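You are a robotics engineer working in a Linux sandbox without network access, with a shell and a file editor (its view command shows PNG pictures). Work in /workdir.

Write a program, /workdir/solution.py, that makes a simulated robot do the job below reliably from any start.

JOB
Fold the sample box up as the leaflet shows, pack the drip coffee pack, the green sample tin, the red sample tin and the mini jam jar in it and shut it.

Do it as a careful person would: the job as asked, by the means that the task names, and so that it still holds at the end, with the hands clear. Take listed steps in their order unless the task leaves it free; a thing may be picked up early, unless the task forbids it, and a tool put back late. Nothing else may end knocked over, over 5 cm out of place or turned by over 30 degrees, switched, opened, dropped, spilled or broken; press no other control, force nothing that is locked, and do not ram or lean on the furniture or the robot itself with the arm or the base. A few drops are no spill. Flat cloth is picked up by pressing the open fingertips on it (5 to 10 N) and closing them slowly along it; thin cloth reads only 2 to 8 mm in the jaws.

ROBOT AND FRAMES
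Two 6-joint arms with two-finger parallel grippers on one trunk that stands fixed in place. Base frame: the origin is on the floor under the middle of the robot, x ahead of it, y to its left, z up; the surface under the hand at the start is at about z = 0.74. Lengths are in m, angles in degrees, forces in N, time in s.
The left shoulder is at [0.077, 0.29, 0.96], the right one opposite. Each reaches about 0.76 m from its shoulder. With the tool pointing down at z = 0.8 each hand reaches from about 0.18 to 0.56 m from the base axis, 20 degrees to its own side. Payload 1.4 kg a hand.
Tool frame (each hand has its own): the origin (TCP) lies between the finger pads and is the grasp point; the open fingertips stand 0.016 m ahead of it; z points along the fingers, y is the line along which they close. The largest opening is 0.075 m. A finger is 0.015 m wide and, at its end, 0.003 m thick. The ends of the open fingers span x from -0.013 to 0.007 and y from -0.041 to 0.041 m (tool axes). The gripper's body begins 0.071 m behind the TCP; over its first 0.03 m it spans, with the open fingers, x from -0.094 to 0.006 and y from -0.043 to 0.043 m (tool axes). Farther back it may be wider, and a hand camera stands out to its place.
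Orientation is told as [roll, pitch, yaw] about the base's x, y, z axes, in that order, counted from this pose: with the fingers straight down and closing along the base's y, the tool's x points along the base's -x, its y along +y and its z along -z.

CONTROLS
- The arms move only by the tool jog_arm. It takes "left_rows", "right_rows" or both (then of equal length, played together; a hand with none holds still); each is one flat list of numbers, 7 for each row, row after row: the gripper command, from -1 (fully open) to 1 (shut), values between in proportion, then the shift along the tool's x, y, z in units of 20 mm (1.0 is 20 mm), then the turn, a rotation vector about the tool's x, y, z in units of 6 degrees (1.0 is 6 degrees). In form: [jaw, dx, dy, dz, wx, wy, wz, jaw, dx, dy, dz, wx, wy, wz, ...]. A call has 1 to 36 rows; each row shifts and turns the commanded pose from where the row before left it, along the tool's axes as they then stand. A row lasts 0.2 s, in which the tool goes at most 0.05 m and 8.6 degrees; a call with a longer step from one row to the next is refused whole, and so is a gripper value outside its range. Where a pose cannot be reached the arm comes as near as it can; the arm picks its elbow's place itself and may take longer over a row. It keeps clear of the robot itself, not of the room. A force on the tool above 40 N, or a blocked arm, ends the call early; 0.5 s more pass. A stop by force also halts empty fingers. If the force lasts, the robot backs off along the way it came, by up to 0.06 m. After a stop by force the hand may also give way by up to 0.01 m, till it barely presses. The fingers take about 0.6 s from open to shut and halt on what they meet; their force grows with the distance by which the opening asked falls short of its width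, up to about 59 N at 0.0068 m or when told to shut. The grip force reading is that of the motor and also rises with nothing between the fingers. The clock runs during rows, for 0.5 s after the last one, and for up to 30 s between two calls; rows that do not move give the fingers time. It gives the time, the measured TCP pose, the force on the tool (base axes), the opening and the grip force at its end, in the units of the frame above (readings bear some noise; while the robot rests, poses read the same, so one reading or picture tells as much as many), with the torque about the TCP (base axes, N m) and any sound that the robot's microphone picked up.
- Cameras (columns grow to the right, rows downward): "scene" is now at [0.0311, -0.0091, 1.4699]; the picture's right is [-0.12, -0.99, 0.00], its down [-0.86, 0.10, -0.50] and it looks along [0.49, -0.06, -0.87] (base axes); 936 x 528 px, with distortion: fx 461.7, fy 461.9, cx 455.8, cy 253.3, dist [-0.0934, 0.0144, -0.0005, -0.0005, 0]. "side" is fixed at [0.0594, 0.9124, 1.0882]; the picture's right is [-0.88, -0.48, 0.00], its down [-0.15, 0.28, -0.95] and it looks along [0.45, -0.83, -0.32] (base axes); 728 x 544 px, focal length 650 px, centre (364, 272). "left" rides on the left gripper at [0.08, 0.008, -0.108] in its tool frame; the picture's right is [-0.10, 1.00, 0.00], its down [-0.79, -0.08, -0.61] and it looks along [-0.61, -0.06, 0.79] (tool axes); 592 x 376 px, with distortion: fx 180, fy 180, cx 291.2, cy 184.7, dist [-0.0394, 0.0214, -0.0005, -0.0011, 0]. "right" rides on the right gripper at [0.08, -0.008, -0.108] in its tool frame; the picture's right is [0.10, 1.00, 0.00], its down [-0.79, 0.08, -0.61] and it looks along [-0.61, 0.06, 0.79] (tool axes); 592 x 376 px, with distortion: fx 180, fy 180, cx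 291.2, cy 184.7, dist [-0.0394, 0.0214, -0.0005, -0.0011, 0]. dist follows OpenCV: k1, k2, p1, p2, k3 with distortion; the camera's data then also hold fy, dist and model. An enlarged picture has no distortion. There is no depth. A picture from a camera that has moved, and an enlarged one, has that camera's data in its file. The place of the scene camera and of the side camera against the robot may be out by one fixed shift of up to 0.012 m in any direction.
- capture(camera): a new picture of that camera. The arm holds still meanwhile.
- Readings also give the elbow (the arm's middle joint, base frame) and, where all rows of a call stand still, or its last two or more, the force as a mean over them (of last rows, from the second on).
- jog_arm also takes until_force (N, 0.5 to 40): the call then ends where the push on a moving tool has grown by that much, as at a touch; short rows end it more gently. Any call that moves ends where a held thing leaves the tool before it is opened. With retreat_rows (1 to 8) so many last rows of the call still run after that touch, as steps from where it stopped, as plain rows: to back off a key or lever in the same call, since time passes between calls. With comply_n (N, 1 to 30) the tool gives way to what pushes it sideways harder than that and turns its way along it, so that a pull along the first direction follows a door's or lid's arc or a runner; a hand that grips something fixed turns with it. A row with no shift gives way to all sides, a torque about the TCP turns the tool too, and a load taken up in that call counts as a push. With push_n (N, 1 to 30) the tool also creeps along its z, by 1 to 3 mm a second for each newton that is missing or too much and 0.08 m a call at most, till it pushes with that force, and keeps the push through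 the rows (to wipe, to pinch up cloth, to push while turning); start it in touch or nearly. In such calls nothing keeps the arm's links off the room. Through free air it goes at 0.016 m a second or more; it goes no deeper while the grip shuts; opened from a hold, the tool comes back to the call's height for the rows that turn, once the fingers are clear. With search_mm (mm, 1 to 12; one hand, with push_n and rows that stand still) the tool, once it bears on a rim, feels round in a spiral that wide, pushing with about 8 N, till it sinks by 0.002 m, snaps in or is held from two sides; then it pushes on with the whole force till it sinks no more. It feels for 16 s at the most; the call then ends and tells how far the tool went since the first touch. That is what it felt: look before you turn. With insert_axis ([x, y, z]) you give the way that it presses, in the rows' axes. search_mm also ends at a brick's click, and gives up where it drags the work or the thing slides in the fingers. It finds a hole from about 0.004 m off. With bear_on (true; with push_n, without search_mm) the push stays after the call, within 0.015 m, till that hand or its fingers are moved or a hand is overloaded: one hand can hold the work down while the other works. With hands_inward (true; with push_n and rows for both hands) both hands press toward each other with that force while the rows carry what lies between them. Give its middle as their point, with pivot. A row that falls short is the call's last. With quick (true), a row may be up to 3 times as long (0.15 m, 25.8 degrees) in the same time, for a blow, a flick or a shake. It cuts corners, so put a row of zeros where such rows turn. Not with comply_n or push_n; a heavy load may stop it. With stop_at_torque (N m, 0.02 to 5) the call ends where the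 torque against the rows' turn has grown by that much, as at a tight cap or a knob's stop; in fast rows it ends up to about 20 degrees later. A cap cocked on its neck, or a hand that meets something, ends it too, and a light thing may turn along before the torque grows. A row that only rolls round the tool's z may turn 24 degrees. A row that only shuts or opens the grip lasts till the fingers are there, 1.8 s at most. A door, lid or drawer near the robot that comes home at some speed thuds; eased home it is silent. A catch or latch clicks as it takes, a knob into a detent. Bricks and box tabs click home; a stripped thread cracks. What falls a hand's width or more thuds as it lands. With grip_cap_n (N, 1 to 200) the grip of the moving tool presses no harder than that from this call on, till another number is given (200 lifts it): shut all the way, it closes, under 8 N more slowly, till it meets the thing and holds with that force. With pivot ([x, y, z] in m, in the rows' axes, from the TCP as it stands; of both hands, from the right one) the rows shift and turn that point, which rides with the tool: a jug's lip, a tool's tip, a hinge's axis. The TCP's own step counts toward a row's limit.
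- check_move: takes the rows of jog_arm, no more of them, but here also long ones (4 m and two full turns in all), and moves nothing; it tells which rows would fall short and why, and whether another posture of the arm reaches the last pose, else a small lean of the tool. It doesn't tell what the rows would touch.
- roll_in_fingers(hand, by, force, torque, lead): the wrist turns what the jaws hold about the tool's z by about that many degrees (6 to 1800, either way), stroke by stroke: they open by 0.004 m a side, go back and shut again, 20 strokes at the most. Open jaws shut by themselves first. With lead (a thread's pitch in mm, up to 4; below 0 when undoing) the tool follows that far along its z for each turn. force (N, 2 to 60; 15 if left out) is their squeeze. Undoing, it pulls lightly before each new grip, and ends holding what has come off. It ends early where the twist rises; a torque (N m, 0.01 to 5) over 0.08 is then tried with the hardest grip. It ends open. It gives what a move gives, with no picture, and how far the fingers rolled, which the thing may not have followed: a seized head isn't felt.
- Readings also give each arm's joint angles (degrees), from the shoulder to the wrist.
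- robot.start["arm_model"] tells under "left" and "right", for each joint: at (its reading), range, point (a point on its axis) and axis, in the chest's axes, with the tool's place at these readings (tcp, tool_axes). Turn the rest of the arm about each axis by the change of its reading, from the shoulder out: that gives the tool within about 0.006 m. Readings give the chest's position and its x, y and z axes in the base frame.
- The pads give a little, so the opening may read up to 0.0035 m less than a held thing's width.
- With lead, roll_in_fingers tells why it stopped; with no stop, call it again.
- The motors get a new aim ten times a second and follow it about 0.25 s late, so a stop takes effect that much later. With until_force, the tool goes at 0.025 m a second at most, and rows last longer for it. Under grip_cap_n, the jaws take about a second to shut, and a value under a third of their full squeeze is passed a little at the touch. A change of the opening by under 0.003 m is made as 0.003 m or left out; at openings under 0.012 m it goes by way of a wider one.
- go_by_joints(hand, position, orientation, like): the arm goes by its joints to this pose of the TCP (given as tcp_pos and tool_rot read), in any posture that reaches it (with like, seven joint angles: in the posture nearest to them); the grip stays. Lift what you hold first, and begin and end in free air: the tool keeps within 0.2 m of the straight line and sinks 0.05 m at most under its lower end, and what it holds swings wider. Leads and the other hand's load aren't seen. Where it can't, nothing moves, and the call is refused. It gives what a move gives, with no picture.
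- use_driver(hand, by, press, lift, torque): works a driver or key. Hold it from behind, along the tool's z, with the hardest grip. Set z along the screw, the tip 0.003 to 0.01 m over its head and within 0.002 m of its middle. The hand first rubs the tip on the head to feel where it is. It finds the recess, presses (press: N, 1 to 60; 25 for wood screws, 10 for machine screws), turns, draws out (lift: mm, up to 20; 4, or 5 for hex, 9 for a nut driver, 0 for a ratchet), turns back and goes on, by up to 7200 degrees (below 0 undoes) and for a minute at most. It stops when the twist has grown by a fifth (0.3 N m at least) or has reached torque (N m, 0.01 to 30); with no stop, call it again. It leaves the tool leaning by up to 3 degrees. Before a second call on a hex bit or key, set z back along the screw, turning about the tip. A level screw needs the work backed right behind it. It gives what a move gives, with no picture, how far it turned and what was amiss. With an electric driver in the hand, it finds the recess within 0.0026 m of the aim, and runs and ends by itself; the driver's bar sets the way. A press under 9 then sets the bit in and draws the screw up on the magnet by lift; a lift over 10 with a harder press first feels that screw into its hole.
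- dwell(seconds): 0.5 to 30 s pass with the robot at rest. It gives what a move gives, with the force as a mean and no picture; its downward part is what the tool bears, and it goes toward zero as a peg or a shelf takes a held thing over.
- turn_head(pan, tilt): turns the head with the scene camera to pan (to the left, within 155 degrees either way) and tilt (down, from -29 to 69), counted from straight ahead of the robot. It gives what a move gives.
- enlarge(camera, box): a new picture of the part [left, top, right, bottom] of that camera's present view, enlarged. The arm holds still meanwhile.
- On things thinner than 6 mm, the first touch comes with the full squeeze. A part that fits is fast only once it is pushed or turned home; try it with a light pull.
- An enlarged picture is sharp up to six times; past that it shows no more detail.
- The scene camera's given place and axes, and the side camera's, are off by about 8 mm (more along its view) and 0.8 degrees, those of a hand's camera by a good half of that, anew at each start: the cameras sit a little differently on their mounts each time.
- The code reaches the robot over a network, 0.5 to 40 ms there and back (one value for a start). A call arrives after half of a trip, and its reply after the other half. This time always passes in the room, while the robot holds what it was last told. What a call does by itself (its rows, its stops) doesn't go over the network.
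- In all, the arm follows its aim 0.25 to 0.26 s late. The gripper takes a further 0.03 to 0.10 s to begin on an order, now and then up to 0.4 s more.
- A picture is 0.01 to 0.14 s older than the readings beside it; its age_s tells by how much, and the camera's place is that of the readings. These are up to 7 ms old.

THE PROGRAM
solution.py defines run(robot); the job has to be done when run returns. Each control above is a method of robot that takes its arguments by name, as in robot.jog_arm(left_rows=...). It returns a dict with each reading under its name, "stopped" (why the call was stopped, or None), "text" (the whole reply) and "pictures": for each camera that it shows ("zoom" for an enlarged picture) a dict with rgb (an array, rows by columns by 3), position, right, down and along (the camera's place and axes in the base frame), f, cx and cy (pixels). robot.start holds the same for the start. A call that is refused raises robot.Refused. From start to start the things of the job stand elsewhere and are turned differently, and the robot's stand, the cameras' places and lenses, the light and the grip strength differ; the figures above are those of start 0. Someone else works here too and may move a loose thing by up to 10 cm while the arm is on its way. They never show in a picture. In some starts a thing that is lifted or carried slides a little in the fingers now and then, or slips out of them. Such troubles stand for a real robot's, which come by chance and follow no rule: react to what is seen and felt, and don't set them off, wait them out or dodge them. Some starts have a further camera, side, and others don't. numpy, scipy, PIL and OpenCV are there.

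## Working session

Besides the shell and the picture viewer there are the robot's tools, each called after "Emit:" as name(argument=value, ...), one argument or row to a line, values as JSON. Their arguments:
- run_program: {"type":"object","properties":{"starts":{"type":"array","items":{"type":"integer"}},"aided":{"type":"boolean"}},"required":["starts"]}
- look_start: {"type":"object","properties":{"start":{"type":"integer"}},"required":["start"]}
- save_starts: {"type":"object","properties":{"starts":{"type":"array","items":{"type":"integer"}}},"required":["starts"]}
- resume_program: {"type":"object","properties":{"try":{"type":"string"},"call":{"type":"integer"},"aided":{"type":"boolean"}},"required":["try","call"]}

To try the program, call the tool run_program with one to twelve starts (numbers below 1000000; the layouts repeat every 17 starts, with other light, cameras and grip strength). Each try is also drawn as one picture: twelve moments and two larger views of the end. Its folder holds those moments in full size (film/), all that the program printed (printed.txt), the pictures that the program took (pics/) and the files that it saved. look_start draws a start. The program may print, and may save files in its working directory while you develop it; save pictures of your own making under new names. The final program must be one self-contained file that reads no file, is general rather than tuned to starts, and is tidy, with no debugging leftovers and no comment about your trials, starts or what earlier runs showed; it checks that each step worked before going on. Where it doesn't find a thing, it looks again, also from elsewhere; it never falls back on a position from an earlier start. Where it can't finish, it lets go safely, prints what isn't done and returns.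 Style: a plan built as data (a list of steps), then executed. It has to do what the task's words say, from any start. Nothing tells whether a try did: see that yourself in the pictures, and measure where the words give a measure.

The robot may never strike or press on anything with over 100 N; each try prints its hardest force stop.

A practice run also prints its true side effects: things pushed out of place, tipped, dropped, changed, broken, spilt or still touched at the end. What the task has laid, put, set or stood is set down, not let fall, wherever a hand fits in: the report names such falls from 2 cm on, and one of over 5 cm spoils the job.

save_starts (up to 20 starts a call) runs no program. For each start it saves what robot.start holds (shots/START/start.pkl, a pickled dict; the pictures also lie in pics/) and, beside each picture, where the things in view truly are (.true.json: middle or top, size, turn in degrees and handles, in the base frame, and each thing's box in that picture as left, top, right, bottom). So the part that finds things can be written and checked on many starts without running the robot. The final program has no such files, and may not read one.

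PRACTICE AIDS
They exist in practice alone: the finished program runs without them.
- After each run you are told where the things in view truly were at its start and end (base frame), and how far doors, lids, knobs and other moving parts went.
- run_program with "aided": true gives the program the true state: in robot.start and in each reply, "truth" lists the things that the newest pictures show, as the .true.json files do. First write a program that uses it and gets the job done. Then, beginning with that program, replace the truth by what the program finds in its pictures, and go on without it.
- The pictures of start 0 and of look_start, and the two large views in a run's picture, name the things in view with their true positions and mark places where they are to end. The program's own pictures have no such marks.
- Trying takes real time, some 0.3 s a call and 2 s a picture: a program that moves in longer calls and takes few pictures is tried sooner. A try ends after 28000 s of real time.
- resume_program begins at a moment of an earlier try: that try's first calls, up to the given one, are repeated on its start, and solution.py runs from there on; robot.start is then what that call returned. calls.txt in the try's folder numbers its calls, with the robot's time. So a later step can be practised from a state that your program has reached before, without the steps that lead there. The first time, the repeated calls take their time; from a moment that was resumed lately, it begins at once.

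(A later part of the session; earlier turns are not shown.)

```bash
cd /workdir; wc -l src/*.py; cat src/c_hand.py
```

```text
  243 src/a_model.py
  249 src/b_sight.py
  132 src/b_things.py
  346 src/c_hand.py
  132 src/d_job.py
  291 src/e_move.py
  165 src/f_fold.py
  200 src/g_front.py
  225 src/h_lid.py
   50 src/z_plan.py
 2033 total

# --------------------------------------------------------------------------- the arms

JOINTS = [0, 1, 3, 4, 5, 6]                             # the third reading is a dummy
STIFFNESS = np.array([80, 80, 80, 10, 10, 10.0])        # of the joint servos, N m / rad
FLEX = np.array([0.03, 0.03, 0.03, 0.55, 0.55, 0.55])   # unseen by the encoders, degrees / N m
MASSES = np.array([1.47, 0.98, 0.47, 0.4, 0.75])        # links and gripper, kg
SPARE = np.array([2, 2, 18, 2, 2, 2])                   # of each joint's range, degrees
DECK = (0.2, 0.865)                                     # the hands stay ahead of or above the robot's deck
BULK = np.array([(0.08, 0, -0.108)] + [(x, y, -0.071) for x in (0.006, -0.094) for y in (-0.043, 0.043)])


@dataclass
class Aim:
    """Where a fingertip is to be and what it is to exert there.

    `finger` is -1 or 1 for the finger on that side of the tool's y, 0 for between them.
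    `squeeze` asks the jaws for that much less than `width`."""
    tip: np.ndarray
    axes: np.ndarray
    width: float = OPEN
    finger: int = 0
    force: np.ndarray = field(default_factory=NONE.copy)
    torque: np.ndarray = field(default_factory=NONE.copy)
    squeeze: float = 0.0
    rows: int = 1

    @property
    def tcp(self):
        return self.tip - self.axes @ [0, self.finger * self.width / 2, TIP]

    @property
    def jaw(self):
        return float(np.clip(1 - 2 * (self.width - self.squeeze) / OPEN, -1, 1))

    def but(self, **changes):
        return replace(self, **changes)

    def near(self, other):
        return np.linalg.norm(self.tip - other.tip) < 0.03 and np.linalg.norm(between(self.axes, other.axes)) < 0.5

    def raised(self, height):
        """The same pose higher up, and exerting nothing."""
        return Aim(self.tip + height * Z, self.axes, self.width, self.finger, squeeze=self.squeeze)


class Arm:
    """Kinematics of one arm, with the errors that calibration finds."""

    def __init__(self, start, name):
        model = start["arm_model"][name]
        self.home, self.range = np.array(model["at"])[JOINTS], np.array(model["range"])[JOINTS]
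        self.points = np.array(model["point"])[JOINTS] + start["chest position"]
        self.spindles = unit(np.array(model["axis"])[JOINTS])
        self.tcp = np.array(model["tcp"]) + start["chest position"]
        self.tool = Rotation.from_matrix(np.array(model["tool_axes"]).T).as_matrix()
        self.offsets, self.shift = np.zeros(6), np.zeros(3)

    def from_shoulder(self, point):
        """The level way from the shoulder to a point."""
        return (point - self.points[0] - self.shift) * [1, 1, 0]

    def forward(self, joints):
        """TCP, tool axes, and a point on and the direction of each joint's axis."""
        axes, shift, points, spindles = np.eye(3), np.zeros(3), [], []
        for point, spindle, angle in zip(self.points, self.spindles, joints - self.home):
            points.append(axes @ point + shift)
            spindles.append(axes @ spindle)
            rotation = turn(spindle, angle)
            axes, shift = axes @ rotation, shift + axes @ (point - rotation @ point)
        return axes @ self.tcp + shift, axes @ self.tool, np.array(points), np.array(spindles)

    def inverse(self, tcp, axes, joints):
        """Joint angles near the given ones for a pose, and by how far they miss it."""
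        for _ in range(60):
            place, now, points, spindles = self.forward(joints)
            error = np.r_[tcp - place, 0.2 * now @ between(now, axes)]
            if np.linalg.norm(error) < 5e-5:
                break
            jacobian = np.r_[np.cross(spindles, place - points).T, 0.2 * spindles.T]
            step = np.degrees(np.linalg.solve(jacobian.T @ jacobian + 2e-5 * np.eye(6), jacobian.T @ error))
            joints = np.clip(joints + step * min(1, 25 / np.abs(step).max()), *self.range.T)
        return joints, np.linalg.norm(error)

    def loads(self, joints, aim=None):
        """Torques on the joints from the arm's weight, and those that an aim's push needs."""
        tcp, axes, points, spindles = self.forward(joints)
        centres = np.array([(points[1] + points[2]) / 2, (points[2] + points[3]) / 2, points[4], points[5],
                            tcp + axes @ [-0.03, 0, -0.09]])
        beyond = np.arange(5) >= np.arange(6)[:, None] - 1
        weight = -9.81 * (np.cross(spindles[:, None], centres - points[:, None])[..., 2] * beyond) @ MASSES
        if aim is None:
            return weight, np.zeros(6)
        contact = tcp + axes @ [0, aim.finger * aim.width / 2, TIP]
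        return weight, np.cross(spindles, contact - points) @ aim.force + spindles @ aim.torque

    def command(self, aim, joints):
        """Joint command for an aim, the true joint angles there, and the miss."""
        joints, miss = self.inverse(aim.tcp - self.shift, aim.axes, joints)
        weight, push = self.loads(joints, aim)
        return joints - self.offsets - FLEX * (weight - push) + np.degrees(push / STIFFNESS), joints, miss

    def true_pose(self, joints, aim=None):
        weight, push = self.loads(joints, aim)
        tcp, axes, _, _ = self.forward(joints + self.offsets + FLEX * (weight - push))
        return tcp + self.shift, axes


class Hand:
    """Moves one arm by aims and takes its camera's pictures."""

    def __init__(self, link, name):
        self.link, self.name = link, name
        self.arm = Arm(link.state, name)
        self.mount = np.zeros(6)
        self.table = None
        self.aim = None
        self.trim = np.zeros(6)
        self.target = self.reading
        self.adrift = True

    @property
    def reading(self):
        return np.array(self.link.state[self.name + "_tcp_pos"]), tool(*self.link.state[self.name + "_tool_rot"])

    @property
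    def joints(self):
        return np.array(self.link.state[self.name + "_joint angles"])[JOINTS]

    @property
    def width(self):
        return min(self.link.state[self.name + "_opening"], OPEN)

    @property
    def axes(self):
        return self.arm.true_pose(self.joints, self.aim)[1]

    def tip(self, finger=0):
        tcp, axes = self.arm.true_pose(self.joints, self.aim)
        return tcp + axes @ [0, finger * self.width / 2, TIP]

    def here(self, **changes):
        """An aim at the present pose."""
        return Aim(self.tip(), self.axes, self.width).but(**changes)

    def solve(self, aim, joints=None):
        """Joint command and true joint angles for an aim, or None where it is out of reach."""
        for seed in (self.joints if joints is None else joints, np.array([0, 60, 60, 40, 90, 0.0])):
            command, found, miss = self.arm.command(aim, seed)
            if miss < 0.003:
                return command, found
        return None

    def can(self, *aims):
        """Whether the arm has room for these aims, within its joints' range and clear of its deck."""
        for aim in aims:
            solved = self.solve(aim)
            if solved is None or (np.abs(solved[0] - self.arm.range.mean(1)) > np.ptp(self.arm.range, axis=1) / 2 - SPARE).any():
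                return False
            tcp, axes, _, _ = self.arm.forward(solved[0])
            x, _, z = (tcp + BULK @ axes.T).T
            if ((x < DECK[0]) & (z < DECK[1])).any():
                return False
        return True

    def drawn_in(self, aim):
        """An aim in free air, moved toward the shoulder if it lies too far out."""
        outward = unit(self.arm.from_shoulder(aim.tip))
        nearer = (aim.but(tip=aim.tip - pull * outward) for pull in np.arange(0, 0.1, 0.012))
        return next(filter(self.can, nearer), aim)

    def bearable(self, aim, limit=0.09):
        """The aim with no more force than a command within `limit` of it gives."""
        solved = self.solve(aim)
        lead = np.linalg.norm(self.arm.forward(solved[0])[0] - self.arm.forward(solved[1] - self.arm.offsets)[0]) if solved else 0
        share = limit / max(lead, limit)
        return aim.but(force=share * aim.force, torque=share * aim.torque)

    def move(self, *aims, step=0.03, swing=7, rest=1, grip=None):
        """Go through the aims in straight lines; tells whether the arm ran to the end."""
        rows, joints, (tcp, axes) = [], self.joints, self.target
        for aim in aims:
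            solved = self.solve(aim, joints)
            if solved is None:
                raise Trouble(f"the {self.name} hand cannot reach {aim.tip.round(3).tolist()}")
            joints = solved[1]
            goal, goal_axes, _, _ = self.arm.forward(solved[0] + self.trim)
            spin = between(axes, goal_axes)
            count = max(aim.rows, int(np.ceil(max(np.linalg.norm(goal - tcp) / step,
                                                  np.degrees(np.linalg.norm(spin)) / swing))))
            for _ in range(count):
                rows.append([aim.jaw, *(axes.T @ (goal - tcp) / count / 0.02), *(np.degrees(spin) / count / 6)])
                axes = axes @ twist(spin / count)
            tcp = goal
        rows += [[aims[-1].jaw] + [0] * 6] * rest
        self.aim, self.target = aims[-1], (tcp, axes)
        options = {} if grip is None else {"grip_cap_n": grip}
        for first in range(0, len(rows), 36):
            flat = [float(value) for row in rows[first:first + 36] for value in row]
            reply = self.link.call("jog_arm", **{self.name + "_rows": flat}, **options)
            if reply["stopped"] or any("out of reach" in key for key in reply):
                self.aim, self.target, self.adrift = self.aim.raised(0), self.reading, True
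                self.trim = np.zeros(6)
                return False
        return True

    def insist(self, *aims, **options):
        """Move, and after a stop go on to the last aim."""
        return self.move(*aims, **options) or self.move(aims[-1], **options)

    def swing_to(self, aim):
        """Go by the joints through free air; the grip stays."""
        solved = self.solve(aim)
        if solved is None:
            raise Trouble(f"the {self.name} hand cannot reach {aim.tip.round(3).tolist()}")
        tcp, axes, _, _ = self.arm.forward(solved[0])
        self.trim = np.zeros(6)
        try:
            reply = self.link.call("go_by_joints", hand=self.name, position=tcp.tolist(),
                                   orientation=angles_of(axes).tolist(), like=np.insert(solved[0], 2, 0).tolist())
        except self.link.robot.Refused:
            self.insist(aim)
            return
        self.aim, self.adrift = aim, bool(reply["stopped"])
        self.target = self.reading if self.adrift else (tcp, axes)

    def rise(self, height):
        """Go straight up, if the fingertips are lower than this above the table; far out the hand tips to get there."""
        self.trim = np.zeros(6)
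        lack = TABLE + height - min(self.tip(-1)[2], self.tip(1)[2])
        if lack < 0.006:
            return
        across = np.cross(unit(self.arm.from_shoulder(self.tip())), Z)
        aims = [self.here(tip=self.tip() + share * lack * Z, axes=turn(across, tilt) @ self.axes)
                for share in (1, 0.8, 0.6) for tilt in (0, 6, 12, 20)]
        aim = next(filter(self.can, aims), None) or next(filter(self.solve, aims), None)
        if aim:
            self.insist(aim, rest=0)

    def let_go(self, height=0.07):
        """Stop pressing and go straight up."""
        self.insist(self.aim.raised(0), self.aim.raised(0.03), self.drawn_in(self.aim.raised(height)), rest=0)

    def travel(self, aim, height=0.085):
        """Go to an aim in free air, over the box."""
        if not aim.near(self.here(tip=np.r_[self.tip(aim.finger)[:2], aim.tip[2]])):
            self.rise(height)
            self.swing_to(self.drawn_in(aim.raised(max(0, TABLE + height - aim.tip[2]))))
        elif self.adrift:
            self.swing_to(self.here())
        self.trim = np.zeros(6)
        self.insist(aim)

    def follow(self, aims, offset=NONE, tolerance=0.004, most=0.03, tries=3, grip=None):
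        """Go through aims under load, carrying along an offset that makes up for the arm's lag."""
        for aim in aims:
            for _ in range(tries):
                self.insist(aim.but(tip=aim.tip + offset), rest=0, step=0.02, grip=grip)
                error = aim.tip - self.tip(aim.finger)
                offset = np.clip(offset + 0.85 * error, -most, most)
                if np.linalg.norm(error) < tolerance:
                    break
        return offset

    def settle(self, tolerance=0.002):
        """Trim the joint command until the arm stands at its aim in spite of friction."""
        for _ in range(3):
            if np.linalg.norm(self.arm.true_pose(self.joints, self.aim)[0] - self.aim.tcp) < tolerance:
                break
            self.trim = self.trim + 0.7 * (self.solve(self.aim)[0] - self.joints)
            self.move(self.aim.but(rows=1))

    def camera_pose(self, joints, mounted, aim=None):
        """True place and axes of the camera, from its nominal pose in the tool frame."""
        tcp, axes = self.arm.true_pose(joints, aim)
        return tcp + axes @ (mounted[0] + self.mount[:3]), axes @ twist(self.mount[3:]) @ mounted[1]

    def parts(self, tcp, axes):
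        """Corner points of the two fingers and of the body's front at a pose."""
        finger = np.array([(7, 0, 16), (-13, 0, 16), (7, 3, 16), (7, 16, -25), (7, 21, -52), (7, 0, -60),
                           (-60, 0, -35), (-80, 0, -70)]) / 1000 + self.width / 2 * Y
        body = np.array([(7, 42, -56), (10, 40, -82), (10, 30, -125)]) / 1000
        return [tcp + part @ axes.T for part in (finger, finger * [1, -1, 1], np.r_[body, body * [1, -1, 1]])]

    def solids(self):
        """Corner points of solids that cover the whole arm."""
        tcp, axes = self.arm.true_pose(self.joints, self.aim)
        _, _, joints, spindles = self.arm.forward(self.joints + self.arm.offsets)
        _, shoulder, elbow, pitch, yaw, _ = joints + self.arm.shift
        crook = elbow + 0.3 * turn(spindles[2], -60) @ (pitch - elbow)
        wrist, camera = tcp + np.array([(0, 0, -0.11), BULK[0]]) @ axes.T
        limbs = [(shoulder, elbow, 0.05), (elbow, crook, 0.05), (crook, pitch, 0.04), (pitch, yaw, 0.055),
                 (yaw, wrist, 0.045), (wrist, camera, 0.022)]
        ball = unit(np.stack(np.meshgrid(*[(-1, 0, 1)] * 3), -1).reshape(-1, 3))
        rail = np.stack(np.meshgrid((-0.045, 0.02), (-0.066, 0.066), (-0.06, -0.1)), -1).reshape(-1, 3)
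        return self.parts(tcp, axes) + [tcp + rail @ axes.T] + [np.r_[a + r * ball, b + r * ball] for a, b, r in limbs]

    def look(self, hidden=()):
        """A picture of the hand's camera, with the gripper and the `hidden` solids left out."""
        view = View(self.link.picture(self.name), self.table)
        tcp, axes = self.reading
        for part in self.parts(tcp, axes):
            view.hide(part)
        view.joints, view.mounted = self.joints, (axes.T @ (view.eye - tcp), axes.T @ view.axes)
        view.eye, view.axes = self.camera_pose(view.joints, view.mounted, self.aim)
        for part in hidden:
            view.hide(part)
        self.table = view.classify().table
        return view

    def calibrate(self, views):
        """Find the joint offsets, the base's shift and the camera's mount from fitted views."""
        spread = np.r_[[3.0] * 6, 0.015, 0.015, 0.005, [0.005] * 3, [0.01] * 3]

        def misfit(values):
            self.arm.offsets, self.arm.shift, self.mount = np.split(values * spread, [6, 9])
            errors = []
            for view in views:
                eye, axes = self.camera_pose(view.joints, view.mounted)
                tip = view.mounted[1].T @ (TIP * Z - view.mounted[0])
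                errors += [(view.eye + view.axes @ tip - eye - axes @ tip) / 0.001, between(axes, view.axes) / 0.005]
            return np.r_[np.ravel(errors), values]

        start = np.r_[self.arm.offsets, self.arm.shift, self.mount] / spread
        errors = misfit(least_squares(misfit, start, loss="soft_l1").x)[:-len(spread)]
        return 0.001 * np.linalg.norm(errors.reshape(-1, 2, 3)[:, 0], axis=1)


class Link:
    """The robot's newest readings, and the clicks that it has heard."""

    def __init__(self, robot):
        self.robot, self.state, self.clicks = robot, dict(robot.start), 0

    def call(self, control, **arguments):
        reply = getattr(self.robot, control)(**arguments)
        self.state.update(reply)
        self.clicks += sum(line.count("click") for line in reply["text"].split("\n") if line.startswith("heard"))
        return reply

    def picture(self, camera):
        return self.robot.capture(camera=camera)["pictures"][camera]

    def wait(self, seconds):
        self.call("dwell", seconds=seconds)
```

```bash
cd /workdir; cat src/e_move.py
```

```text
# ---------------------------------------------------------------------- moving the box

def blend(first, second, share):
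    return Box(first.centre + share * (second.centre - first.centre), first.yaw + share * (second.yaw - first.yaw), first.angle)


def swept(stops):
    """Corners of the box all along a way through these stops."""
    return np.vstack([np.vstack(blend(a, b, share).outlines())
                      for a, b in zip(stops, stops[1:]) for share in np.linspace(0, 1, 9)])


def work_pose(job, ideal, far_side, near_side, turning=4):
    """The pose nearest to the ideal (x, y, yaw) in which the points `far_side` are clear of the
    leaflet, the left hand has room at `near_side` and opposite it, and the right one at the front."""
    left, right = (hand.arm.from_shoulder for hand in job.hands)

    def misfit(change):
        pose = ideal + change * scale
        box = Box(pose, pose[2])
        room = job.room.read(job.room.from_leaflet, [box.at(*point) for point in far_side])
        far = np.linalg.norm(left(box.at(0.018 - near_side[0], near_side[1])))
        front = np.linalg.norm(right(box.at(0.107, -0.126))) * (turning > 1)
        lack = np.r_[0.012 - room, 0.247 - left(box.at(*near_side))[0], far - 0.48, front - 0.558]
        return np.r_[change, np.maximum(lack, 0) / 0.002]

    scale = np.array([0.01, 0.02, turning])
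    pose = ideal + scale * least_squares(misfit, np.full(3, 0.1), diff_step=0.01).x
    return Box(pose, pose[2], job.box.angle)


def way_to(job, goal):
    """Stops on the way to a goal that keep the box off the leaflet."""
    def room(stops):
        return min(job.room.read(job.room.from_leaflet, swept(stops)).min(), 0.008)

    ways = [[job.box, blend(job.box, goal, 0.5), goal] for _ in range(4)]
    for k, way in enumerate(ways):
        way[1].centre[0] -= 0.02 * k
    return max(ways, key=room)


def choose_hold(job, places, leans, goal):
    """The first hold on the box with which the left hand can bring it to the goal, as a function of the box."""
    def holding(place, axes, box, width=OPEN, **more):
        return Aim(box.at(*place), box.axes @ axes, width, **more)

    options = [partial(holding, place, tool(0, lean, yaw)) for lean in leans for place in places for yaw in (-90, 90)]
    for lift in (0.04, 0):
        for hold in options:
            if job.left.can(hold(job.box), hold(job.box).raised(0.04), hold(goal), hold(goal).raised(lift)):
                return hold
    return options[0]


def shift_box(job, goal, press=17):
    """Slide the flat blank to a goal under the left hand's fingertips; this cannot turn it."""
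    hand = job.left
    for attempt in range(7):
        on_base = choose_hold(job, ((0, 0.01, HALF), (-0.04, 0.04, HALF), (-0.04, 0.12, HALF)), [0], goal)
        job.watch(hand, lambda box: on_base(box).raised(0.08))
        goal.yaw = job.box.yaw
        if job.box.near(goal, 0.015 + 0.004 * attempt, 1):
            return
        if not hand.solve(on_base(job.box)):
            continue
        way = goal.centre - job.box.centre
        drag = press * (np.interp(np.linalg.norm(way), (0.015, 0.06), (0.4, 0.55)) * unit(way) - Z)
        hand.insist(on_base(job.box).raised(0.008), on_base(job.box, force=-press * Z, rows=3))
        hand.move(*[hand.bearable(on_base(box, force=drag)) for box in way_to(job, goal)], step=0.015, rest=2)
        hand.insist(hand.here(width=OPEN, force=-press * Z))
        reached = hand.here(width=OPEN)
        hand.insist(reached, reached.raised(0.03), rest=0)
        job.box = Box(goal.centre + reached.tip - on_base(goal).tip, goal.yaw, job.box.angle)
    raise Trouble("the blank does not slide into place")


def steer_box(job, goal):
    """Bring the box to a goal, holding it by a side wall."""
    hand = job.left
    walls = [(0.0885 * s, 0, 0.028) for side, s in (("right", 1), ("left", -1)) if job.box.angle[side + " wall"] >= 60]
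    for attempt in range(7):
        astride = choose_hold(job, walls, (0, 20, -20), goal)
        job.watch(hand, lambda box: astride(box, 0.04).raised(0.05))
        if job.box.near(goal, 0.006 + 0.0015 * attempt, 2 + 0.4 * attempt):
            return
        if not hand.solve(astride(job.box)):
            continue
        goal.angle = job.box.angle
        hand.insist(astride(job.box, 0.04))
        hand.insist(astride(job.box, 0.003, squeeze=OPEN, rows=3), rest=5, grip=18)
        hand.insist(*[astride(box, 0.003, squeeze=OPEN).raised(0.002) for box in way_to(job, goal)[1:]], step=0.015, swing=4)
        hand.settle(0.003)
        hand.insist(astride(goal, 0.04, rows=4), astride(goal, 0.04).raised(0.04), rest=0)
        job.box = goal.copy()
    raise Trouble("the box does not move into place")


def move_box(job, pose):
    """Bring the box to the station `pose(job)`."""
    job.station = pose(job)
    (shift_box if job.box.angle["right wall"] < 60 else steer_box)(job, job.station)


def bring_back(job):
    """If the box has strayed from its station, put it back there; tells whether it had."""
    leeway = (0.045, 180) if job.box.angle["right wall"] < 60 else (0.014, 5)
    if job.box.near(job.station, *leeway) or job.box.angle["back wall"] + job.box.angle["lid"] > 15:
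        return False
    job.park(job.right)
    move_box(job, lambda _: job.station)
    job.park(job.left)
    return True


def folding_pose(job, yaw=0, turning=4):
    """Where the walls are folded."""
    corners = [(0.15, 0), (0.14, 0.134), (0.14, -0.134), (0.085, -0.185), (0.124, 0.255), (0.066, 0.32)]
    return work_pose(job, (0.41, 0.15, yaw), corners, (-0.0865, 0), turning)


def first_pose(job):
    """Where the blank can be slid without turning."""
    return folding_pose(job, job.box.yaw, 0.01)


# ------------------------------------------------------------------ moving the samples

LEANS = (0, -10, -20, -30, -38, -45, -51)     # of the hand as it takes a sample


def find_samples(job, wanted=None):
    """Find samples with the scene camera, turning the head if need be."""
    missing = list(wanted or job.samples)
    for attempt in range(3):
        if attempt:
            job.link.call("turn_head", pan=job.pan - (20 if attempt == 1 else 0), tilt=62)
        view = job.stand_back()
        missing = [sample for sample in missing if not spot_sample(view, sample, job.room)]
        if not missing and attempt != 1:
            return
    raise Trouble(f"the {missing[0].name} is not to be seen")


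def grasp(place, yaw, lean, width):
    """The aim that has the finger pads about a sample."""
    axes = tool(0, lean, yaw)
    return Aim(place + 0.011 * Z + 0.008 * axes[:, 2] * [1, 1, 0], axes, width)


def choose_grasp(job, sample, put, leans):
    """Yaw and lean for taking a sample such that `put(yaw, lean)` can follow, or None."""
    others = [other for other in job.samples if other is not sample]
    yaws = range(-60, 121, 15) if sample.round else [(sample.yaw + 90) % 180 - 90 + k for k in (-180, 0, 180)]
    choices = []
    for yaw in yaws:
        for lean in leans:
            aim = grasp(sample.place, yaw, lean, OPEN)
            fingers = aim.tip + np.array([(x, y, 0) for x in (0.007, -0.015, -0.035) for y in (-0.045, 0.045)]) @ aim.axes.T
            camera = aim.tcp + aim.axes @ BULK[0]
            gaps = [min(other.gap(fingers).min(), max(other.gap(camera) - 0.025, camera[2] - TABLE - 0.06)) for other in others]
            turning = np.degrees(np.linalg.norm(between(aim.axes, put(yaw, lean).axes)))
            choices.append((abs(lean) / 10 + abs(yaw - 30) / 90 + turning / 90 + max(0, 0.012 - min(gaps)) / 0.003, yaw, lean))
    for _, yaw, lean in sorted(choices):
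        aims = [grasp(sample.place, yaw, lean, OPEN), put(yaw, lean)]
        aims += [aim.but(tip=aim.tip + 0.008 * (X + Y)) for aim in aims]
        if abs(yaw) < 150 and job.right.can(*aims, *[aim.raised(0.08) for aim in aims]):
            return yaw, lean
    return None


def sight_sample(job, sample, reach):
    """Measure a sample's place with the right hand's camera; tells whether it was near the expected."""
    view, expected = job.look(job.right), sample.place
    if fit_sample(view, sample, reach) < 0.75:
        if not spot_sample(view, sample, job.room):
            find_samples(job, [sample])
        return False
    return np.linalg.norm(sample.place - expected) < reach


def holds(hand, sample):
    return abs(hand.width - sample.size[1] + 0.002) < 0.007


def take(job, sample, put, leans):
    """Grip a sample; returns the yaw and lean of the grip."""
    hand = job.right
    for _ in range(6):
        choice = choose_grasp(job, sample, put, leans)
        if choice is None:
            return None
        yaw, lean = choice
        turned = yaw - sample.yaw
        hand.travel(grasp(sample.place, yaw, lean, OPEN).raised(0.07))
        if not sight_sample(job, sample, 0.024):
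            continue
        hand.insist(grasp(sample.place, sample.yaw + turned, lean, OPEN).raised(0.032))
        if not sight_sample(job, sample, 0.012):
            continue
        aim = grasp(sample.place, sample.yaw + turned, lean, sample.size[1] + 0.012 if job.box.contains(sample.place) else OPEN)
        hand.insist(aim.raised(0.028))
        hand.settle(0.003)
        hand.insist(aim, step=0.015)
        if hand.tip()[2] < aim.tip[2] + 0.012:
            hand.settle(0.003)
            hand.move(aim.but(width=sample.size[1], squeeze=OPEN, rows=3), rest=6, grip=sample.grip)
            if holds(hand, sample):
                return sample.yaw + turned, lean
        hand.insist(aim.but(rows=3), aim.raised(0.07))
    raise Trouble(f"the {sample.name} cannot be gripped")


def carry(job, sample, put, leans, height):
    """Take a sample and set it down at the aim `put(yaw, lean)`, or back if that gets out of reach."""
    hand = job.right
    choice = take(job, sample, put, leans)
    if choice is None:
        return
    taken, target = grasp(sample.place, *choice, OPEN), put(*choice)
    offset = (hand.tip() - taken.tip) @ hand.axes[:, 0]
    start, hand.trim = hand.aim, np.zeros(6)

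    def goal():
        return target.but(tip=target.tip + offset * target.axes[:, 0] * [1, 1, 0], width=start.width, squeeze=OPEN)

    hand.insist(hand.drawn_in(start.raised(height)), hand.drawn_in(goal().raised(height)), step=0.025)
    if holds(hand, sample) and job.box.contains(target.tip):
        job.box = fit_box([job.overview(), job.look(hand)], job.box, ()) or job.box
        target = put(*choice)
        if not (hand.solve(goal()) and hand.solve(goal().raised(height))):
            target = taken
        hand.insist(goal().raised(height))
    if holds(hand, sample):
        hand.settle()
        hand.move(goal().raised(0.008), step=0.015)
    if not holds(hand, sample):
        hand.insist(hand.drawn_in(hand.here(tip=hand.aim.tip + 0.02 * Z, width=OPEN)))
        find_samples(job, [sample])
        return
    hand.settle()
    hand.insist(goal().but(force=-3 * Z, rows=3))
    free = hand.here(width=start.width + 0.008, rows=4)
    hand.trim = np.zeros(6)
    hand.insist(free, free.raised(0.02).but(rows=3), hand.drawn_in(free.raised(0.07)), step=0.02)
    sample.place = target.tip - 0.011 * Z - 0.008 * free.axes[:, 2] * [1, 1, 0]
    sample.yaw += angles_of(target.axes)[2] - choice[0]


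def within_reach(job, place):
    return np.linalg.norm(job.right.arm.from_shoulder(place)) < 0.51


def set_aside(job, sample, clear):
    """Carry a sample to a roomy spot of the table for which `clear` holds."""
    def cost(place):
        gap = min(other.gap(place) for other in job.samples if other is not sample) - sample.radius
        edge = job.room.read(job.room.from_rim, [place])[0] - sample.radius
        return max(0, 0.035 - gap) / 0.003 + max(0, 0.03 - edge) / 0.002 + np.linalg.norm(place - sample.place) / 0.2

    spots = table_grid((0.295 + sample.radius, 0.56), (-0.44, -0.15), 0.01).reshape(-1, 3)
    for spot in sorted((spot for spot in spots if clear(spot + 0.012 * (X + Y))), key=cost)[:60:6]:
        def put(yaw, lean):
            return grasp(spot, yaw if sample.round else 0, lean, OPEN)

        if choose_grasp(job, sample, put, LEANS):
            carry(job, sample, put, LEANS, 0.072 if job.box.contains(sample.place) else 0.045)
            return
    raise Trouble(f"the {sample.name} cannot be set aside")


def clear_work_place(job):
    """Set aside the samples that stand where the blank and the hands have to go, or too far off."""
    pose = folding_pose(job)
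    way = swept(way_to(job, first_pose(job)) + [pose])

    def clear(sample, place):
        x, y, _ = pose.of(place)
        return ((y < -0.36 - sample.radius or x > 0.17 + sample.radius) and within_reach(job, place)
                and np.linalg.norm((way - place)[:, :2], axis=1).min() > sample.radius + 0.035)

    for _ in range(10):
        waiting = [sample for sample in job.samples if not clear(sample, sample.place)]
        if not waiting:
            job.park(job.right)
            return
        sample = min(waiting, key=lambda s: s.place[0] + s.place[1])
        set_aside(job, sample, partial(clear, sample))
    raise Trouble("the work place does not get clear")
```

```bash
cd /workdir; cat src/d_job.py src/f_fold.py src/z_plan.py
```

```text
# ------------------------------------------------------------------ looking at the work

class Job:
    """The robot, and what is known about the things before it."""

    def __init__(self, robot):
        self.link = Link(robot)
        self.left, self.right = self.hands = [Hand(self.link, name) for name in HANDS]
        self.box = Box((0.4, 0.15), 0)
        self.samples = samples()
        self.head_error = (NONE, NONE)
        self.table = self.room = self.pan = self.station = None

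    def park(self, hand, wide=False):
        """Take a hand out of the other's way or, if `wide`, out of the scene camera's too."""
        side = 1 if hand is self.left else -1
        place = (0.25, 0.46 * side, 0.96) if wide else (0.27, 0.15 + 0.33 * side, 0.92)
        if np.linalg.norm(hand.tip() - place) > 0.04:
            hand.rise(0.12)
            hand.swing_to(Aim(np.array(place), tool(), hand.width))

    def clear_hands(self):
        """Stop pressing, let go, draw the fingers back and take both hands away."""
        for hand in self.hands:
            with suppress(Trouble, self.link.robot.Refused):
                hand.trim = np.zeros(6)
                free = hand.here(width=min(OPEN, hand.width + 0.02), rows=4)
                hand.insist(free, hand.drawn_in(free.but(tip=free.tip - 0.04 * free.axes[:, 2] + 0.02 * Z)))
            with suppress(Trouble, self.link.robot.Refused):
                self.park(hand, wide=True)

    def overview(self):
        """A picture of the scene camera, whose own error is taken out."""
        view = View(self.link.picture("scene"), self.table)
        view.nudge(*self.head_error)
        view.sway = (0.004, 0.2)
        for solid in self.left.solids() + self.right.solids():
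            view.hide(solid, 2)
        self.table = view.classify().table
        return view

    def look(self, hand):
        """A picture of one hand's camera, with the other hand left out."""
        return hand.look((self.right if hand is self.left else self.left).solids())

    def stand_back(self):
        """A picture of the scene camera with both hands out of its way."""
        for hand in self.hands:
            self.park(hand, wide=True)
        return self.overview()

    def watch(self, hand, pose, unsure=()):
        """Bring a hand to the aim `pose(box)` and measure the box and the `unsure` creases from there."""
        for attempt in range(4):
            aim = pose(self.box)
            hand.travel(hand.drawn_in(aim.raised(0.02 * (attempt % 2))))
            found = fit_box([self.overview(), self.look(hand)], self.box, unsure)
            if found:
                self.box = found
                if aim.near(pose(found)):
                    return
            elif attempt:
                self.park(hand, wide=True)
                self.box = fit_box([self.overview()], self.box, unsure) or self.box
        raise Trouble("the box is lost from sight")


def find_blank(job):
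    """Find the flat blank; its place in the scene picture fixes the common frame."""
    for job.pan in (8, 25, -8):
        job.link.call("turn_head", pan=job.pan, tilt=62)
        view = job.stand_back()
        eye, axes = view.eye, view.axes
        search_box(view, job.box, range(-180, 180, 4))
        view.sway = (0.008, 0.8)
        (share,), (count,) = refine([view], job.box, (11, 7, 3, 3))
        if share > 0.7 and count > 120:
            job.head_error = (view.eye - eye, axes @ between(axes, view.axes))
            job.room = Room(view)
            return
    raise Trouble("the flat box is not to be seen")


def calibrate(job, side):
    """Calibrate one arm by pictures of the flat blank from several postures."""
    hand = getattr(job, side)
    y = job.box.centre[1]
    if hand is job.left:
        y = np.clip(y, 0.08, 0.25)
        poses = [(0.40, y + 0.05, tool(0, -10, 0)), (0.39, y + 0.12, tool(30, -15, 0)),
                 (0.39, y - 0.04, tool(-35, -15, 0)), (0.37, y + 0.12, tool(0, -10, 80)),
                 (0.36, y, turn(Y, 25) @ tool(0, -10, -90)), (0.44, y + 0.08, turn(Y, -30) @ tool(0, 0, -90)),
                 (0.38, y + 0.15, tool(0, -5, -60))]
    else:
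        y = np.clip(y - 0.13, -0.1, 0.08)
        poses = [(0.39, y, tool(0, -20, 15)), (0.38, y, turn(X, 45) @ tool(0, -28, 0)),
                 (0.37, y - 0.05, turn(X, -15) @ tool(0, -22, 0)), (0.36, y + 0.04, tool(0, -35, 90)),
                 (0.34, y, turn(Y, -20) @ tool(0, -25, 90)), (0.36, y - 0.03, tool(10, -10, -45)),
                 (0.40, y, tool(20, -25, 45))]
    seen, good = [], []
    hand.arm.offsets, hand.arm.shift, hand.mount = np.zeros(6), np.zeros(3), np.zeros(6)
    for x, y, axes in poses:
        aim = Aim(np.array([x, y, TABLE + 0.115]), axes, 0.04)
        if not hand.can(aim):
            continue
        hand.swing_to(aim)
        hand.move(aim)
        seen.append(hand.look())
        good = [view for view in seen if place_camera(hand, view, job.box, len(good))]
        if good:
            errors = hand.calibrate(good)
    found = fit_box([job.stand_back()], job.box, ())
    if found and not found.near(job.box, 0.005, 1.5):
        job.box = found
        raise Trouble("the blank has been moved")
    if len(good) < 4 or np.median(errors) > 0.003:
        raise Trouble(f"the {side} arm could not be calibrated")


def place_camera(hand, view, box, known):
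    """Fit a view's camera to the blank, from the pose that `known` earlier views foretell."""
    doubt = 4.0 if known < 2 else 1.5
    view.sway, tries = (0.004 * doubt, doubt), []
    for spin in np.radians(doubt) * np.vstack([NONE, np.eye(3), -np.eye(3)]):
        view.eye, view.axes = hand.camera_pose(view.joints, view.mounted)
        view.nudge(NONE, spin)
        (share,), (count,) = refine([view], box.copy(), (34, 22, 14, 8, 4, 2, 2), slide=1e-5)
        tries.append((count, share, view.eye, view.axes))
    count, share, view.eye, view.axes = max(tries, key=lambda t: t[0])
    return share > 0.7 and count > 50



# ------------------------------------------------------------------ folding the panels

def span(length, inset, angle, roll):
    """Opening at which the outer finger holds a panel at an angle, the inner one `inset` inside its crease."""
    if angle - roll < 90:
        return length * cos(angle - roll) + inset * cos(roll) + HALF
    return (inset * sin(angle) + HALF) / sin(angle - roll)


def stroke(hand, plane, length, angle, lean, top, last_roll=40, dwell=5, press=22):
    """Bend a panel up by one stroke, to `top` at the most.

    The inner finger pins the card beside the crease.  The outer one closes on the panel's
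    edge and lifts it as the hand rolls about the inner fingertip."""
    flat = angle < 13
    angle = 0 if flat else angle
    grip = 15 if flat else 12
    roll = first_roll = -2.3 if flat else np.interp(angle, [13, 35, 70], [-0.5, 1, 12])
    inset = min(0.045, (OPEN - 0.0055 - length * cos(angle - roll)) / cos(roll))
    aim = Aim(plane.at(-inset, HALF), plane.axes(roll, lean), OPEN, -plane.outer)
    hand.insist(aim.raised(0.008))
    hand.settle()

    def pressing(force, share):
        return hand.bearable(aim.but(force=-force * Z, torque=np.cross(share * OPEN * plane.out, -force * Z), rows=2))

    hand.insist(pressing(7, 0.5), pressing(press + 2, 0.5 * flat))
    hand.trim = np.zeros(6)
    aim = aim.but(tip=hand.tip(aim.finger))
    inset = np.clip(-plane.of(aim.tip)[0], inset - 0.004, inset + 0.002)
    width = span(length, inset, angle, roll)
    hand.insist(pressing(press + 2, 0.5 * flat).but(width=width, squeeze=0.008, rows=4), rest=3, grip=grip)
    if flat or hand.width > width - 0.006:
        inset += np.clip(hand.width - width, -0.006, 0)
    edge = length * sin(angle - roll) - inset * sin(roll)

    def bending(roll, angle, squeeze, slant=0.0, rows=1):
        width, least = (span(length, inset, a, roll) for a in (min(angle, top), top))
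        return hand.bearable(aim.but(axes=plane.axes(roll, lean), width=width, force=press * plane.way(slant * sin(roll), -1),
                                     squeeze=min(squeeze, width - least + 0.003), rows=rows), 0.08)

    aims, steep = [], False
    for roll in first_roll + (last_roll - first_roll) * np.array([0.17, 0.34, 0.5, 0.64, 0.77, 0.89, 1]):
        angle = np.clip(roll + np.degrees(np.arcsin(min(1, (inset * sin(roll) + edge) / length))), max(angle, roll + 75 * steep), roll + 75)
        aims.append(bending(roll, angle, np.interp(angle, [40, 75], [0.007, 0.002]), 0 if steep else 0.45))
        if not steep and angle - roll > 42 and roll < 22:
            steep, angle, grip = True, roll + 75, 16
            aims.append(bending(roll, angle, 0.002, rows=4))
        if angle > top - 8 or aims[-1].force[2] > -12.5 or not hand.solve(aims[-1].but(axes=plane.axes(roll + 6, lean))):
            break
    if hand.move(*aims, step=0.02, swing=8, grip=grip) and (angle - roll > 55 or angle > top - 8):
        hand.move(*[bending(roll, a, 0.007) for a in np.linspace(min(angle, top), top, 6)[1:]], step=0.02, rest=2, grip=18)
        if dwell and hand.width < span(length, inset, top, roll) + 0.004:
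            hand.link.wait(dwell)
    width, back = hand.width, max(first_roll, 4)
    aim = aim.but(tip=hand.tip(aim.finger))
    opening = [aim.but(axes=plane.axes(roll - (roll - back) * k / 8, lean), width=width + (OPEN - width) * k / 4, force=-11 * Z)
               for k in range(1, 5)]
    aim = aim.but(axes=plane.axes(back, lean))
    hand.insist(*opening, aim.but(force=-8 * Z), aim, aim.raised(0.008), step=0.02, rest=0)


def fold(job, name, goal, top, along=0.0, lean=0, wish=0, **options):
    """Fold a panel up with the left hand till it stays at `goal` or more; `wish` is worth one more stroke."""
    def over(box):
        plane = Plane(box, name, along, turned)
        return Aim(plane.at(0.04 if number > 5 and number % 2 else 0.005, 0.075), plane.axes(0, lean))

    moved = False
    for number in range(20):
        turned = job.box.yaw < -42      # beyond the wrist's range the hand turns round
        job.watch(job.left, over, {name: (0, 110)})
        angle = job.box.angle[name]
        if angle >= max(goal, wish):
            return
        moved = not moved and bring_back(job)
        if not moved:
            stroke(job.left, Plane(job.box, name, along, turned), length_of(name), angle, lean, top, **options)
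            wish = wish if angle < 66 else 0
    raise Trouble(f"the {name} does not stay up")


def hold_down(job, hand, place, axes, width, force=20):
    """Press the card to the table, so that the other hand can work on it."""
    def landing(box):
        return Aim(box.at(*place), box.axes @ axes, width)

    job.watch(hand, lambda box: landing(box).raised(0.075))
    if bring_back(job):
        job.watch(hand, lambda box: landing(box).raised(0.075))
    aim = landing(job.box)
    hand.insist(aim.raised(0.01), aim.but(force=-4 * Z, rows=2))
    if np.linalg.norm(hand.tip() - aim.tip) > 0.025:
        raise Trouble("the hand does not get down to hold the box")
    hand.insist(hand.bearable(aim.but(tip=hand.tip(), force=-force * Z)), step=0.015)


def hold_base(job):
    hold_down(job, job.left, (0.025, 0.02, HALF), turn(X, -8) @ tool(0, -15, 0), 0.012)


def fold_ear(job, side, end, goal):
    """Sweep an ear in with one finger; a back ear is then pinched flat to its wall, to set it."""
    name, s, e = f"{side} {end} ear", 1 if side == "right" else -1, 1 if end == "back" else -1
    hand = job.left if end == "back" else job.right
    sweeping = turn(Y, 6 * s) @ tool(0, -30 * (e < 0), 90)
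    pinching = turn(X, -16) @ tool(0, 0, 90)

    def aim(box, out, inward, axes=sweeping, finger=-s, width=0.045, push=(0, 0), height=0.01, **more):
        """`out` runs from the ear's crease along its wall, `inward` toward the box's middle."""
        lead = 0 if axes is pinching else 0.0065 if e > 0 else 0.016
        return Aim(box.at(s * (0.0865 - inward), e * (0.076 + lead + out), height), box.axes @ axes, width, finger,
                   box.axes @ [-s * push[1], e * push[0], 0], **more)

    for attempt in range(5):
        job.watch(hand, lambda box: aim(box, 0.034, -0.02, height=0.075), {name: (0, 130 if attempt or job.box.angle[name] > 20 else 20)})
        angle, at = job.box.angle[name], partial(aim, job.box)
        if angle >= goal:
            return
        if angle < 45 or end == "front":
            hand.insist(at(0.034, -0.02, height=0.013))
            hand.settle(0.004)
            hand.trim = np.zeros(6)
            arc = [at(*0.034 * ray(a), push=2.2 * ray(a + 90)) for a in range(15, 91, 15)]
            hand.move(at(0.034, -0.005), *arc, at(-0.006, 0.034, push=(-2.2, 0)), at(-0.019, 0.031, push=(-2.4, 0)), step=0.02)
            if end == "front":
                job.link.wait(5)
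            hand.insist(at(-0.002, 0.034, push=(-1.2, 0)), at(0.012, 0.034, push=(-0.5, 0)), at(0.028, 0.03), step=0.025, rest=0)
        if end == "back":
            at = partial(at, axes=pinching, finger=s, width=0.055, height=0.014)
            hand.insist(at(0.042, 0.032))
            hand.settle(0.004)
            hand.trim = np.zeros(6)
            hand.move(at(0.01, 0.03, push=(-2, 0)), at(-0.02, 0.03, push=(-2.5, 0)), step=0.02)
            hand.move(at(-0.02, 0.028, width=0.034, push=(-2, 0), rows=2), at(-0.02, 0.012, width=0.014, push=(-1, 0), rows=3), rest=4, grip=10)
            job.link.wait(5)
            hand.insist(at(-0.02, 0.03, rows=3), at(0.022, 0.03), rest=0)
        hand.let_go()
    raise Trouble(f"the {name} does not stay in")


def fold_back_ears(job):
    hold_down(job, job.right, (0, -0.15 if job.box.angle["front wall"] < 20 else -0.035, HALF), tool(0, -28, 90), OPEN)
    for side in ("right", "left"):
        fold_ear(job, side, "back", 85)
    job.right.let_go()


def check_back_ears(job):
    """Fold the back ears in again if a hand has pushed them out, for they would stop the back wall."""
    ears = dict.fromkeys(("left back ear", "right back ear"), (60, 112))
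    job.watch(job.left, lambda box: Aim(box.at(0, 0.11, 0.085), box.axes @ tool(0, 0, 90)), ears)
    if min(job.box.angle[name] for name in ears) < 85:
        fold_back_ears(job)
        job.park(job.right)


def fold_front_ears(job):
    hold_base(job)
    for side in ("right", "left"):
        fold_ear(job, side, "front", 60)
    job.left.let_go()
    job.park(job.right)


# --------------------------------------------------------------------------- the plan

PLAN = [
    ("find the flat box", find_blank),
    ("calibrate the left arm", partial(calibrate, side="left")),
    ("calibrate the right arm", partial(calibrate, side="right")),
    ("find the samples", find_samples),
    ("clear the work place", clear_work_place),
    ("lay the blank out", partial(move_box, pose=first_pose)),
    ("fold the right wall up", partial(fold, name="right wall", goal=72, top=138)),
    ("set the box straight", partial(move_box, pose=folding_pose)),
    ("fold the left wall up", partial(fold, name="left wall", goal=72, top=138, lean=-15)),
    ("fold the back ears in", fold_back_ears),
    ("fold the front ears in", fold_front_ears),
    ("crease the wall top", partial(fold, name="wall top", goal=15, top=85, along=-0.01, lean=-11, last_roll=31)),
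    ("close the front wall", close_front_wall),
    ("lay the lid flat", lay_lid_flat),
    ("set the box for packing", partial(move_box, pose=packing_pose)),
    ("check the back ears", check_back_ears),
    ("fold the flap up", partial(fold, name="flap", goal=48, top=112, lean=-10)),
    ("fold the right wing up", partial(fold, name="right wing", goal=82, wish=87, top=150)),
    ("fold the left wing up", partial(fold, name="left wing", goal=82, wish=87, top=150, lean=-15)),
    ("pack the coffee pack", partial(pack, name="coffee pack")),
    ("pack the green tin", partial(pack, name="green tin")),
    ("pack the red tin", partial(pack, name="red tin")),
    ("pack the jam jar", partial(pack, name="jam jar")),
    ("shut the lid", shut_lid),
]
GO_BACK = {"shut the lid": "lay the lid flat"}      # after a failure; other steps are just repeated
ATTEMPTS = 3


def run(robot):
    job, names, failures, number = Job(robot), [name for name, _ in PLAN], [], 0
    while number < len(PLAN):
        name, step = PLAN[number]
        try:
            step(job)
            number += 1
        except Exception as trouble:
            print(f"Trouble with '{name}': {trouble}")
            job.clear_hands()
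            failures.append(name)
            if failures.count(name) == ATTEMPTS:
                print("Not done:", "; ".join(names[number:]))
                return
            number = names.index(GO_BACK.get(name, name))
    print("The box is folded, packed and shut.")
```

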